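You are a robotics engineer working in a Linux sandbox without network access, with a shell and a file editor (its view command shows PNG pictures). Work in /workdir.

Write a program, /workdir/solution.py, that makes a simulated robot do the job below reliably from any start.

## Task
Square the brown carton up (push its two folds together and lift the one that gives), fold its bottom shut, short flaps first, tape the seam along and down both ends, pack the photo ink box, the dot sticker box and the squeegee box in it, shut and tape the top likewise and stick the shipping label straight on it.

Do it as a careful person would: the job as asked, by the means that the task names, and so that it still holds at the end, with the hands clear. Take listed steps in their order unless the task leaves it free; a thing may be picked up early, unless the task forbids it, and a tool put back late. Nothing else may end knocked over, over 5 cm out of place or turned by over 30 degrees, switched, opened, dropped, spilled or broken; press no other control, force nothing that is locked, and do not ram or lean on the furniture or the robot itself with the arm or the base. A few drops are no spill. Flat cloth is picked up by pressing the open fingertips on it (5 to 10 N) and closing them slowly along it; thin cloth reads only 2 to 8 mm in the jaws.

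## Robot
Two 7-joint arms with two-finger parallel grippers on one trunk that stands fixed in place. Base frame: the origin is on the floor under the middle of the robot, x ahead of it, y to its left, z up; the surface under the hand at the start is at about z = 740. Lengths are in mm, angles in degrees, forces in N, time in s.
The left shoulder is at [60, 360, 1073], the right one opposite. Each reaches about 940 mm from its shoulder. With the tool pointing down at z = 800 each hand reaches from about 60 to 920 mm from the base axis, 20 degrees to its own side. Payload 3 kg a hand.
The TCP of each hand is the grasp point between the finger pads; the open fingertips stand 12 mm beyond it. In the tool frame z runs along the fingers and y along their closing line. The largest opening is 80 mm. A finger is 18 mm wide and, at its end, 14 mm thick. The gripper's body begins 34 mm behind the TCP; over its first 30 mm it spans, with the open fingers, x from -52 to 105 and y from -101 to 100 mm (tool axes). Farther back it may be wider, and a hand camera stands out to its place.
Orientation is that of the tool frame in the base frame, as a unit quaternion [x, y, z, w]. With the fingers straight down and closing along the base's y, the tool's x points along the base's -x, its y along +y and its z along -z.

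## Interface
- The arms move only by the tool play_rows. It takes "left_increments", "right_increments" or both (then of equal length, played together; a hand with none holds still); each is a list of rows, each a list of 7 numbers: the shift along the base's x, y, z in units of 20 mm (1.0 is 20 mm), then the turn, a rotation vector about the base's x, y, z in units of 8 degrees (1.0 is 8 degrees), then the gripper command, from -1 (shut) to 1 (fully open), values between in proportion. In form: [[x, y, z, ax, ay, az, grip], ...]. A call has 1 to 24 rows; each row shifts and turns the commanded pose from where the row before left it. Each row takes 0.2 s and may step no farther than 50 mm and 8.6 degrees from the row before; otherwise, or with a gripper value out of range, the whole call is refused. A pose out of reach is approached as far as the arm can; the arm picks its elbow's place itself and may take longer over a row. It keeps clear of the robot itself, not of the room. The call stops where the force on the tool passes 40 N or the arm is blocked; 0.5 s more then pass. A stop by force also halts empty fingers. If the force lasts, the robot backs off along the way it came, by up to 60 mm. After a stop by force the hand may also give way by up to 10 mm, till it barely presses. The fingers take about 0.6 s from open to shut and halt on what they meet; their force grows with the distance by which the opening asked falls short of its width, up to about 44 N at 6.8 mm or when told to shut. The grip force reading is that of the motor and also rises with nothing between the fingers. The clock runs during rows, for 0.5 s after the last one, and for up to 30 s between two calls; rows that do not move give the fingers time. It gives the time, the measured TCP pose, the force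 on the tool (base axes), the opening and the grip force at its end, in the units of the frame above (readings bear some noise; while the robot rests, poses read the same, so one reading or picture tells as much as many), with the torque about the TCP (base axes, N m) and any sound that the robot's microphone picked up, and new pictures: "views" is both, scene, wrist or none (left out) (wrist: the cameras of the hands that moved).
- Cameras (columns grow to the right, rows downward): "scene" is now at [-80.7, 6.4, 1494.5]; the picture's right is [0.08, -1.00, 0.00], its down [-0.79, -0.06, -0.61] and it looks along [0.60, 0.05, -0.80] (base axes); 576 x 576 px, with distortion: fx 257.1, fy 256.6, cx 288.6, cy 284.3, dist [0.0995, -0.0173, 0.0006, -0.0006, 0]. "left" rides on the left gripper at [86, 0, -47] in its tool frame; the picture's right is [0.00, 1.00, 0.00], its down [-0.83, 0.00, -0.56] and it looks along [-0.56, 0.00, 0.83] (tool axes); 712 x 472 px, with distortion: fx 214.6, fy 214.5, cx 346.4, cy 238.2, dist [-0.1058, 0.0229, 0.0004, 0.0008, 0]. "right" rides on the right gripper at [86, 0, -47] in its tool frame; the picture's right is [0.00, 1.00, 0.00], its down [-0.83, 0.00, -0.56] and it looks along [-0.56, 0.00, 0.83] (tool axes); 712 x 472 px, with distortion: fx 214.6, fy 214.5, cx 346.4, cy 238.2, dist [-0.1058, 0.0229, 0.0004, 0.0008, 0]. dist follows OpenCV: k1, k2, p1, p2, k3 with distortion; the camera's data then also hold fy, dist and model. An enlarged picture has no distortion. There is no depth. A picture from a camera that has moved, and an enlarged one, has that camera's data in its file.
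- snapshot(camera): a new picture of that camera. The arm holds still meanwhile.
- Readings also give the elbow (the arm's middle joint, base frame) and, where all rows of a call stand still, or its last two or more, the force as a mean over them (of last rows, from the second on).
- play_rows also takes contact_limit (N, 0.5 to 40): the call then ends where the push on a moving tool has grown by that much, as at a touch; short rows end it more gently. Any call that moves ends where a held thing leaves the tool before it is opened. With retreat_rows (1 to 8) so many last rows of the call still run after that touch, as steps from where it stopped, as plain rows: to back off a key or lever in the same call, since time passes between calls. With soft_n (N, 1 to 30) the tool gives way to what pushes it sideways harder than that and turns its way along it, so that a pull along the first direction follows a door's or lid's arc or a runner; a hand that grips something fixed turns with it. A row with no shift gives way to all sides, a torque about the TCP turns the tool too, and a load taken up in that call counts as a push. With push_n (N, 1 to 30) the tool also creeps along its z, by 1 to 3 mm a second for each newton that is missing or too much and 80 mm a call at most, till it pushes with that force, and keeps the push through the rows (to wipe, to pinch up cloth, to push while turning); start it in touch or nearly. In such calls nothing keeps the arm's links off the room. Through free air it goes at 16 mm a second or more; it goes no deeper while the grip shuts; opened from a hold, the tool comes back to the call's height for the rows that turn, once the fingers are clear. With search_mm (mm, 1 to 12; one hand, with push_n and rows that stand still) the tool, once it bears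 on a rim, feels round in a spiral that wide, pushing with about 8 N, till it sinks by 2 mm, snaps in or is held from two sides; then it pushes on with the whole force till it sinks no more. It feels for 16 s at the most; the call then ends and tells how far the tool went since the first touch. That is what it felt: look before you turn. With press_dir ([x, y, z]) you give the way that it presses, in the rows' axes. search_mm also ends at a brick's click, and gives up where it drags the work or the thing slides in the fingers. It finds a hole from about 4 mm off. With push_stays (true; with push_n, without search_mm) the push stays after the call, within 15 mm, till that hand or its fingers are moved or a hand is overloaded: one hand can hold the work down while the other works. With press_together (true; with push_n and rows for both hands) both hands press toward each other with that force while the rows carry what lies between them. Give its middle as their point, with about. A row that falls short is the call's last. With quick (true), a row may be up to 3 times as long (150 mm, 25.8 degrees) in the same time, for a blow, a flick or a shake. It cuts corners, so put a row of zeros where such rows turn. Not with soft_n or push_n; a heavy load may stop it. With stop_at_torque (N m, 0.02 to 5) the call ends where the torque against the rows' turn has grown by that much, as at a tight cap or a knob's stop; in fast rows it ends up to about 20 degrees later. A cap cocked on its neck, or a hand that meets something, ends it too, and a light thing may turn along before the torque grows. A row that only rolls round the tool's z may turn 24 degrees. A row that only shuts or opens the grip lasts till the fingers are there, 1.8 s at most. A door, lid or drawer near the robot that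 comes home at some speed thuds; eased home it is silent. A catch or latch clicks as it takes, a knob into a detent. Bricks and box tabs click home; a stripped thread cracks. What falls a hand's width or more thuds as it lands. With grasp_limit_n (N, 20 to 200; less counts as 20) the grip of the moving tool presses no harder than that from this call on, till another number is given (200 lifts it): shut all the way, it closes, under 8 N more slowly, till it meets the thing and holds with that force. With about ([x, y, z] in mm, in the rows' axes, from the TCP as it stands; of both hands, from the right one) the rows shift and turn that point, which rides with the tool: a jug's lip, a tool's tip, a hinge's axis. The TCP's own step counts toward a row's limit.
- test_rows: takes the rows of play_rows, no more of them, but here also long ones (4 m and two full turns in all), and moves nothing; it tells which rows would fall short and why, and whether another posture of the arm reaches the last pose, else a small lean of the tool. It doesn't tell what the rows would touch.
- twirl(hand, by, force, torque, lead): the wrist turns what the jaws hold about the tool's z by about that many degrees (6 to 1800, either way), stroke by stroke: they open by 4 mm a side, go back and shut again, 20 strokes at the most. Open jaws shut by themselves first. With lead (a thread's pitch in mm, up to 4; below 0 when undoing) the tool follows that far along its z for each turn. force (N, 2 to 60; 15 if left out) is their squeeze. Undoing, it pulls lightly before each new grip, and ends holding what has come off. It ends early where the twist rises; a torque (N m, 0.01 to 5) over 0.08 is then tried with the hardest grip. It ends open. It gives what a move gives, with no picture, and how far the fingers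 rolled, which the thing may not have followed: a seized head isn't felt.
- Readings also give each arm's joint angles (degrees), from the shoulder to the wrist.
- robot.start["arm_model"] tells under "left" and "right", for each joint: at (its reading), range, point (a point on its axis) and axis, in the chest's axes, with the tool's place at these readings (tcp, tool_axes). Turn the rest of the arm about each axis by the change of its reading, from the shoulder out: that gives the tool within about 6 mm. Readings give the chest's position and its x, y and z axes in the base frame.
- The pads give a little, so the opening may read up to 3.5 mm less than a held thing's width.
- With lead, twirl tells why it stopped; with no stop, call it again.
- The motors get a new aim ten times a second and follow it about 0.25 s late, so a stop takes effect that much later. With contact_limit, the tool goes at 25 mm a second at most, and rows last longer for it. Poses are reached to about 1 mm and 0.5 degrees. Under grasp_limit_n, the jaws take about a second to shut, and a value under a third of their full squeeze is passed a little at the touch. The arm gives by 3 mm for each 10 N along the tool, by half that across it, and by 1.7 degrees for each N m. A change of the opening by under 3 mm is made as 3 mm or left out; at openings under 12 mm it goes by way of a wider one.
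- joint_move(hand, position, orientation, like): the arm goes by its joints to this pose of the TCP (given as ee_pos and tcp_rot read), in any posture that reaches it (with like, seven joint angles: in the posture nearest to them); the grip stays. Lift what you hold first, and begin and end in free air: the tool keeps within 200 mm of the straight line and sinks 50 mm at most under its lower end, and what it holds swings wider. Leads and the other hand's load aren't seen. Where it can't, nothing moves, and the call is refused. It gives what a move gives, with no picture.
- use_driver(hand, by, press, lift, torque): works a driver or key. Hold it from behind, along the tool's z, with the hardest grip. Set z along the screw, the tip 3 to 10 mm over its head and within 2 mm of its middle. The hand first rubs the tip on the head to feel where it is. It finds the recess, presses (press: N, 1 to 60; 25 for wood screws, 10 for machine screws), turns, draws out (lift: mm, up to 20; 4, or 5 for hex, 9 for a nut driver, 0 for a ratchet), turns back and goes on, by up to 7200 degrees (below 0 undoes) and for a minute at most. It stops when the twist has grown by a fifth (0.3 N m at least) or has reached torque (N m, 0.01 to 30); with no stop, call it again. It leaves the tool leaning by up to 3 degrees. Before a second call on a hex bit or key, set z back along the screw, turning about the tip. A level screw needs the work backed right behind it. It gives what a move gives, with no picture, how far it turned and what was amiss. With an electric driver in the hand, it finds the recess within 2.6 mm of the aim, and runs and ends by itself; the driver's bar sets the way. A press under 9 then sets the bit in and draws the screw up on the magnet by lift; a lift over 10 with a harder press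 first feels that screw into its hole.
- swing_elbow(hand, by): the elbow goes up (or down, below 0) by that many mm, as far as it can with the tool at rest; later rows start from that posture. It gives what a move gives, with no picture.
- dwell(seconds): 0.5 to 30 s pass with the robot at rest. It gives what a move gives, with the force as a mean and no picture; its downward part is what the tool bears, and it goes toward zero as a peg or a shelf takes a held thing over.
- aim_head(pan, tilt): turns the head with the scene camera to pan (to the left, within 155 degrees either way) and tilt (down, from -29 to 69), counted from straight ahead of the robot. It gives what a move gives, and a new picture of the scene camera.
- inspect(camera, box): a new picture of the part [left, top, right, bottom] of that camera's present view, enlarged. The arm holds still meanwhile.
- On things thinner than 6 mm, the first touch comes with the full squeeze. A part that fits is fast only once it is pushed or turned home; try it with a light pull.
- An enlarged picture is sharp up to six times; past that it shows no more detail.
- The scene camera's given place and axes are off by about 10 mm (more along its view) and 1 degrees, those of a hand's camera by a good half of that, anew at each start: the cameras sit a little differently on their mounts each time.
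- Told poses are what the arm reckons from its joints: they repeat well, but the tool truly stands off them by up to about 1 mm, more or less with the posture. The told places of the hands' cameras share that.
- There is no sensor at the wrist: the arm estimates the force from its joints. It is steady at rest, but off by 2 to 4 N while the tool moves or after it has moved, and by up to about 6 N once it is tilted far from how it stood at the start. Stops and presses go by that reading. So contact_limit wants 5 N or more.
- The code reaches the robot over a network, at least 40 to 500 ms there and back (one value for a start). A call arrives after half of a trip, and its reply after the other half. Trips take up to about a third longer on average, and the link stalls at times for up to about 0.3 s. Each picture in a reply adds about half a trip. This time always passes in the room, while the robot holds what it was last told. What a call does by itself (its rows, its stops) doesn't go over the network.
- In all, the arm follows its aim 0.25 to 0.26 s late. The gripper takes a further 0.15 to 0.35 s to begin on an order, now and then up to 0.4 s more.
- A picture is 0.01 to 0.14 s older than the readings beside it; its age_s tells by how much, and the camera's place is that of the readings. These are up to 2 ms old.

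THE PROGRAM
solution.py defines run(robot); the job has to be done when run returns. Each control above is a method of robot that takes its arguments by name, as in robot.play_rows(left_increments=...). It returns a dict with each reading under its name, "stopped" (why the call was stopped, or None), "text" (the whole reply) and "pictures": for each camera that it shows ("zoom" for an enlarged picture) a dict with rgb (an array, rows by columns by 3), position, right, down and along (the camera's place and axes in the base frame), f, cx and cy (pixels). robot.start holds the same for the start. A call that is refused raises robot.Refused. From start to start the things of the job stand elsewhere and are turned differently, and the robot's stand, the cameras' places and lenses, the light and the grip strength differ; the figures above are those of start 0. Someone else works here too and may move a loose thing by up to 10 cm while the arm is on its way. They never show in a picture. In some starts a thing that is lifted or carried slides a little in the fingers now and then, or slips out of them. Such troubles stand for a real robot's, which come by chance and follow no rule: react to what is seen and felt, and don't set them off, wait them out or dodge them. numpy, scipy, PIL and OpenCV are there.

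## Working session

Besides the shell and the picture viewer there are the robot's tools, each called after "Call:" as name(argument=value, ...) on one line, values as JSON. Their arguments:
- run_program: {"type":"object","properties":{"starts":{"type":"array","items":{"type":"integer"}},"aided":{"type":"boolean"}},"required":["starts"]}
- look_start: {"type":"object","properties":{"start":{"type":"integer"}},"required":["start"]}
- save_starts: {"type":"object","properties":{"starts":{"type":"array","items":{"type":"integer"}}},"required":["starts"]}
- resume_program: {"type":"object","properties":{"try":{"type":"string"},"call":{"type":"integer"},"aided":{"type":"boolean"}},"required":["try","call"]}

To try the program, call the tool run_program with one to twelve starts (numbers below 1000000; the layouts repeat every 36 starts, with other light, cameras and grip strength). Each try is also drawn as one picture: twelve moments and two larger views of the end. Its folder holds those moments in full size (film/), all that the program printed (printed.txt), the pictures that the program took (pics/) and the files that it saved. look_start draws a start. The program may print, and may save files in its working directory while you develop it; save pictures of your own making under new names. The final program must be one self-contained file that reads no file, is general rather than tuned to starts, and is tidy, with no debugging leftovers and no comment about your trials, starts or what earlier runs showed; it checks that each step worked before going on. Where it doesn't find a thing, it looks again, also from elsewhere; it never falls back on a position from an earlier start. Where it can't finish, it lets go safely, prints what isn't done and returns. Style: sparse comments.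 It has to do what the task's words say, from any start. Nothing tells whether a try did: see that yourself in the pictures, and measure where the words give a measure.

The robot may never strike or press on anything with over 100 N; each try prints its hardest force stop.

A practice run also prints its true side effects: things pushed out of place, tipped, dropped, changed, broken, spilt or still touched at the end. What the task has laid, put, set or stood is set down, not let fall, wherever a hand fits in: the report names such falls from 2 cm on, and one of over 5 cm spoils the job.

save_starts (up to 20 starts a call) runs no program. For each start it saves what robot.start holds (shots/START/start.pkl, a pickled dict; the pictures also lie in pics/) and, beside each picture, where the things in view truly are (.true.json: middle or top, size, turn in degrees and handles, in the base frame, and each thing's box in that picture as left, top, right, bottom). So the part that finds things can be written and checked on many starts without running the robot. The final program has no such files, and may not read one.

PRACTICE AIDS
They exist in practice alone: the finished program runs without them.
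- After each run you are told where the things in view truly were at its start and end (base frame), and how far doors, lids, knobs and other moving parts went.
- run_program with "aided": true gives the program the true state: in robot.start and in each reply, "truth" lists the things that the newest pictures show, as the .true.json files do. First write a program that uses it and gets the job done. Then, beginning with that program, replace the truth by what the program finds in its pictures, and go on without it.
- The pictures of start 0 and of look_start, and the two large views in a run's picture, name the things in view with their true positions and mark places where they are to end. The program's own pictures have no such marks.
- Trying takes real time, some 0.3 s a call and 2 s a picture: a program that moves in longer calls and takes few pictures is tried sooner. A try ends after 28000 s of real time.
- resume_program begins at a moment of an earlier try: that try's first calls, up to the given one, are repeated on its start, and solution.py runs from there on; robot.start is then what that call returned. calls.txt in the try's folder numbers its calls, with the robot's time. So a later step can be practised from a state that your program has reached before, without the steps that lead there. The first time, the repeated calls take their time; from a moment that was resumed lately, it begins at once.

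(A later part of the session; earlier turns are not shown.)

View /workdir/pics/m.png

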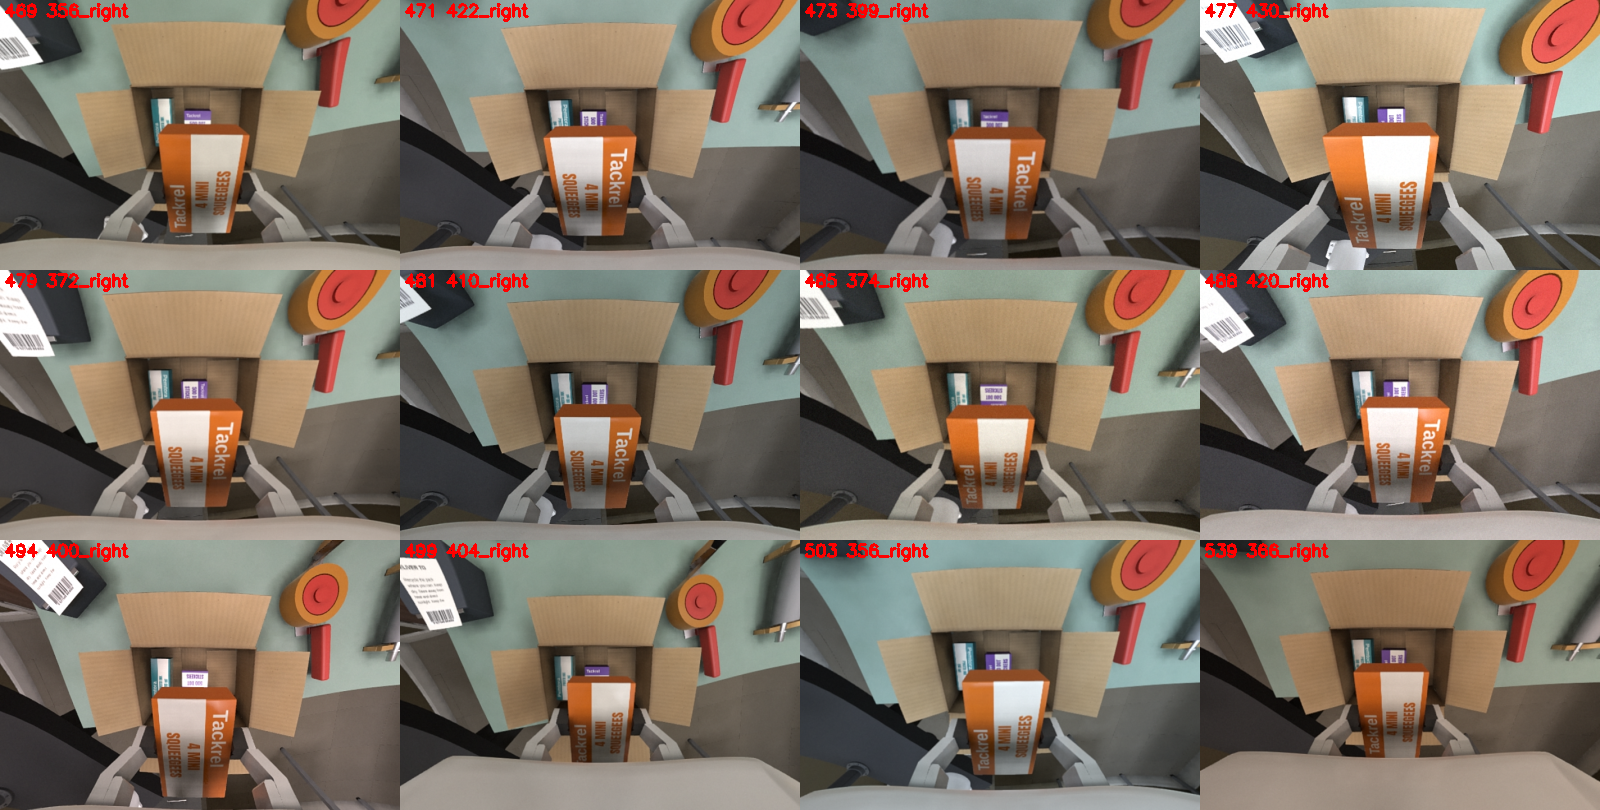

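View /workdir/pics/m2.png

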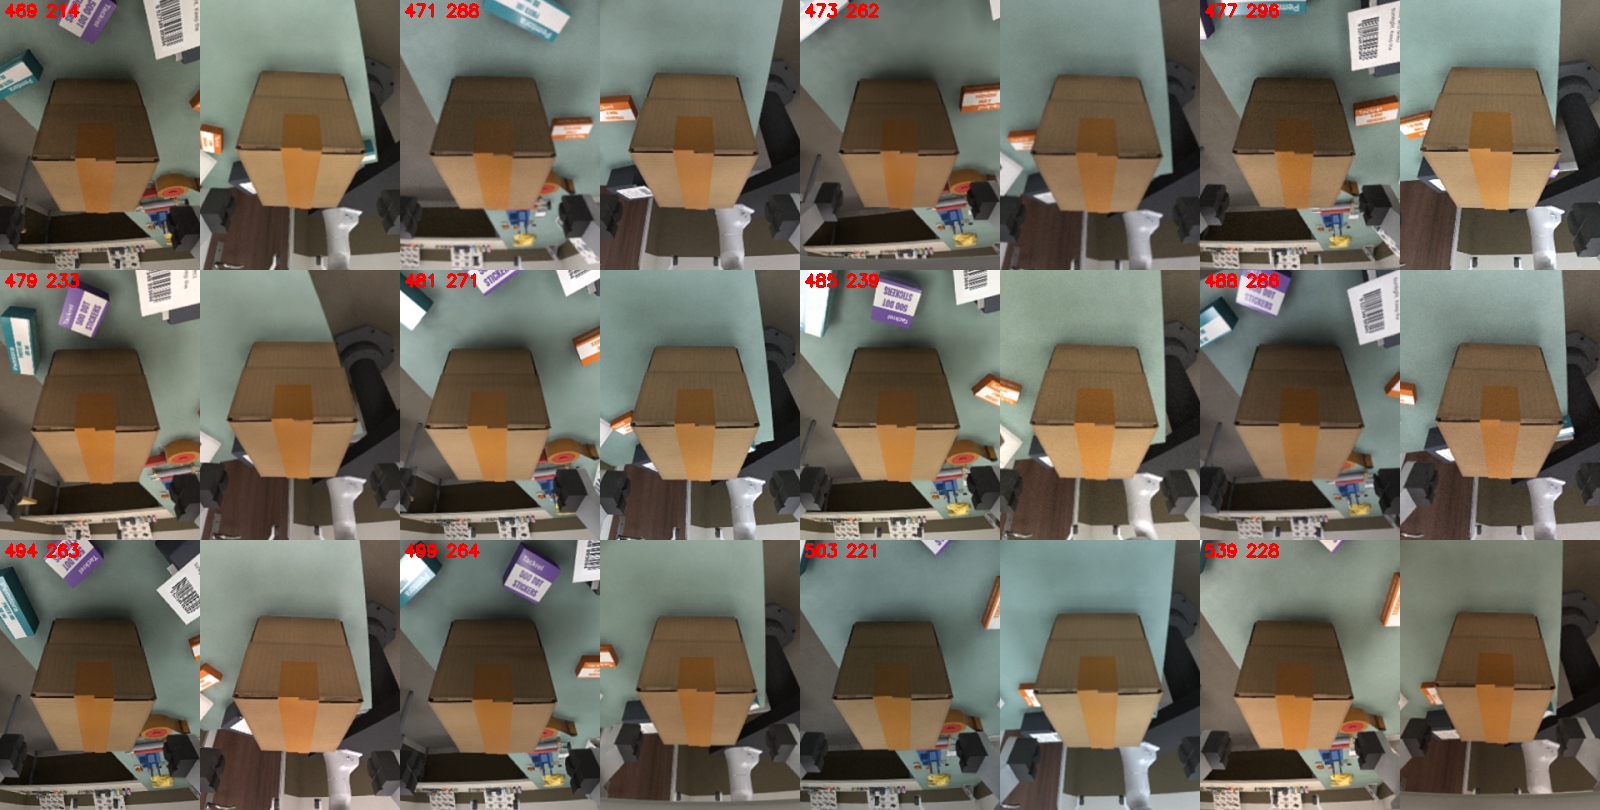

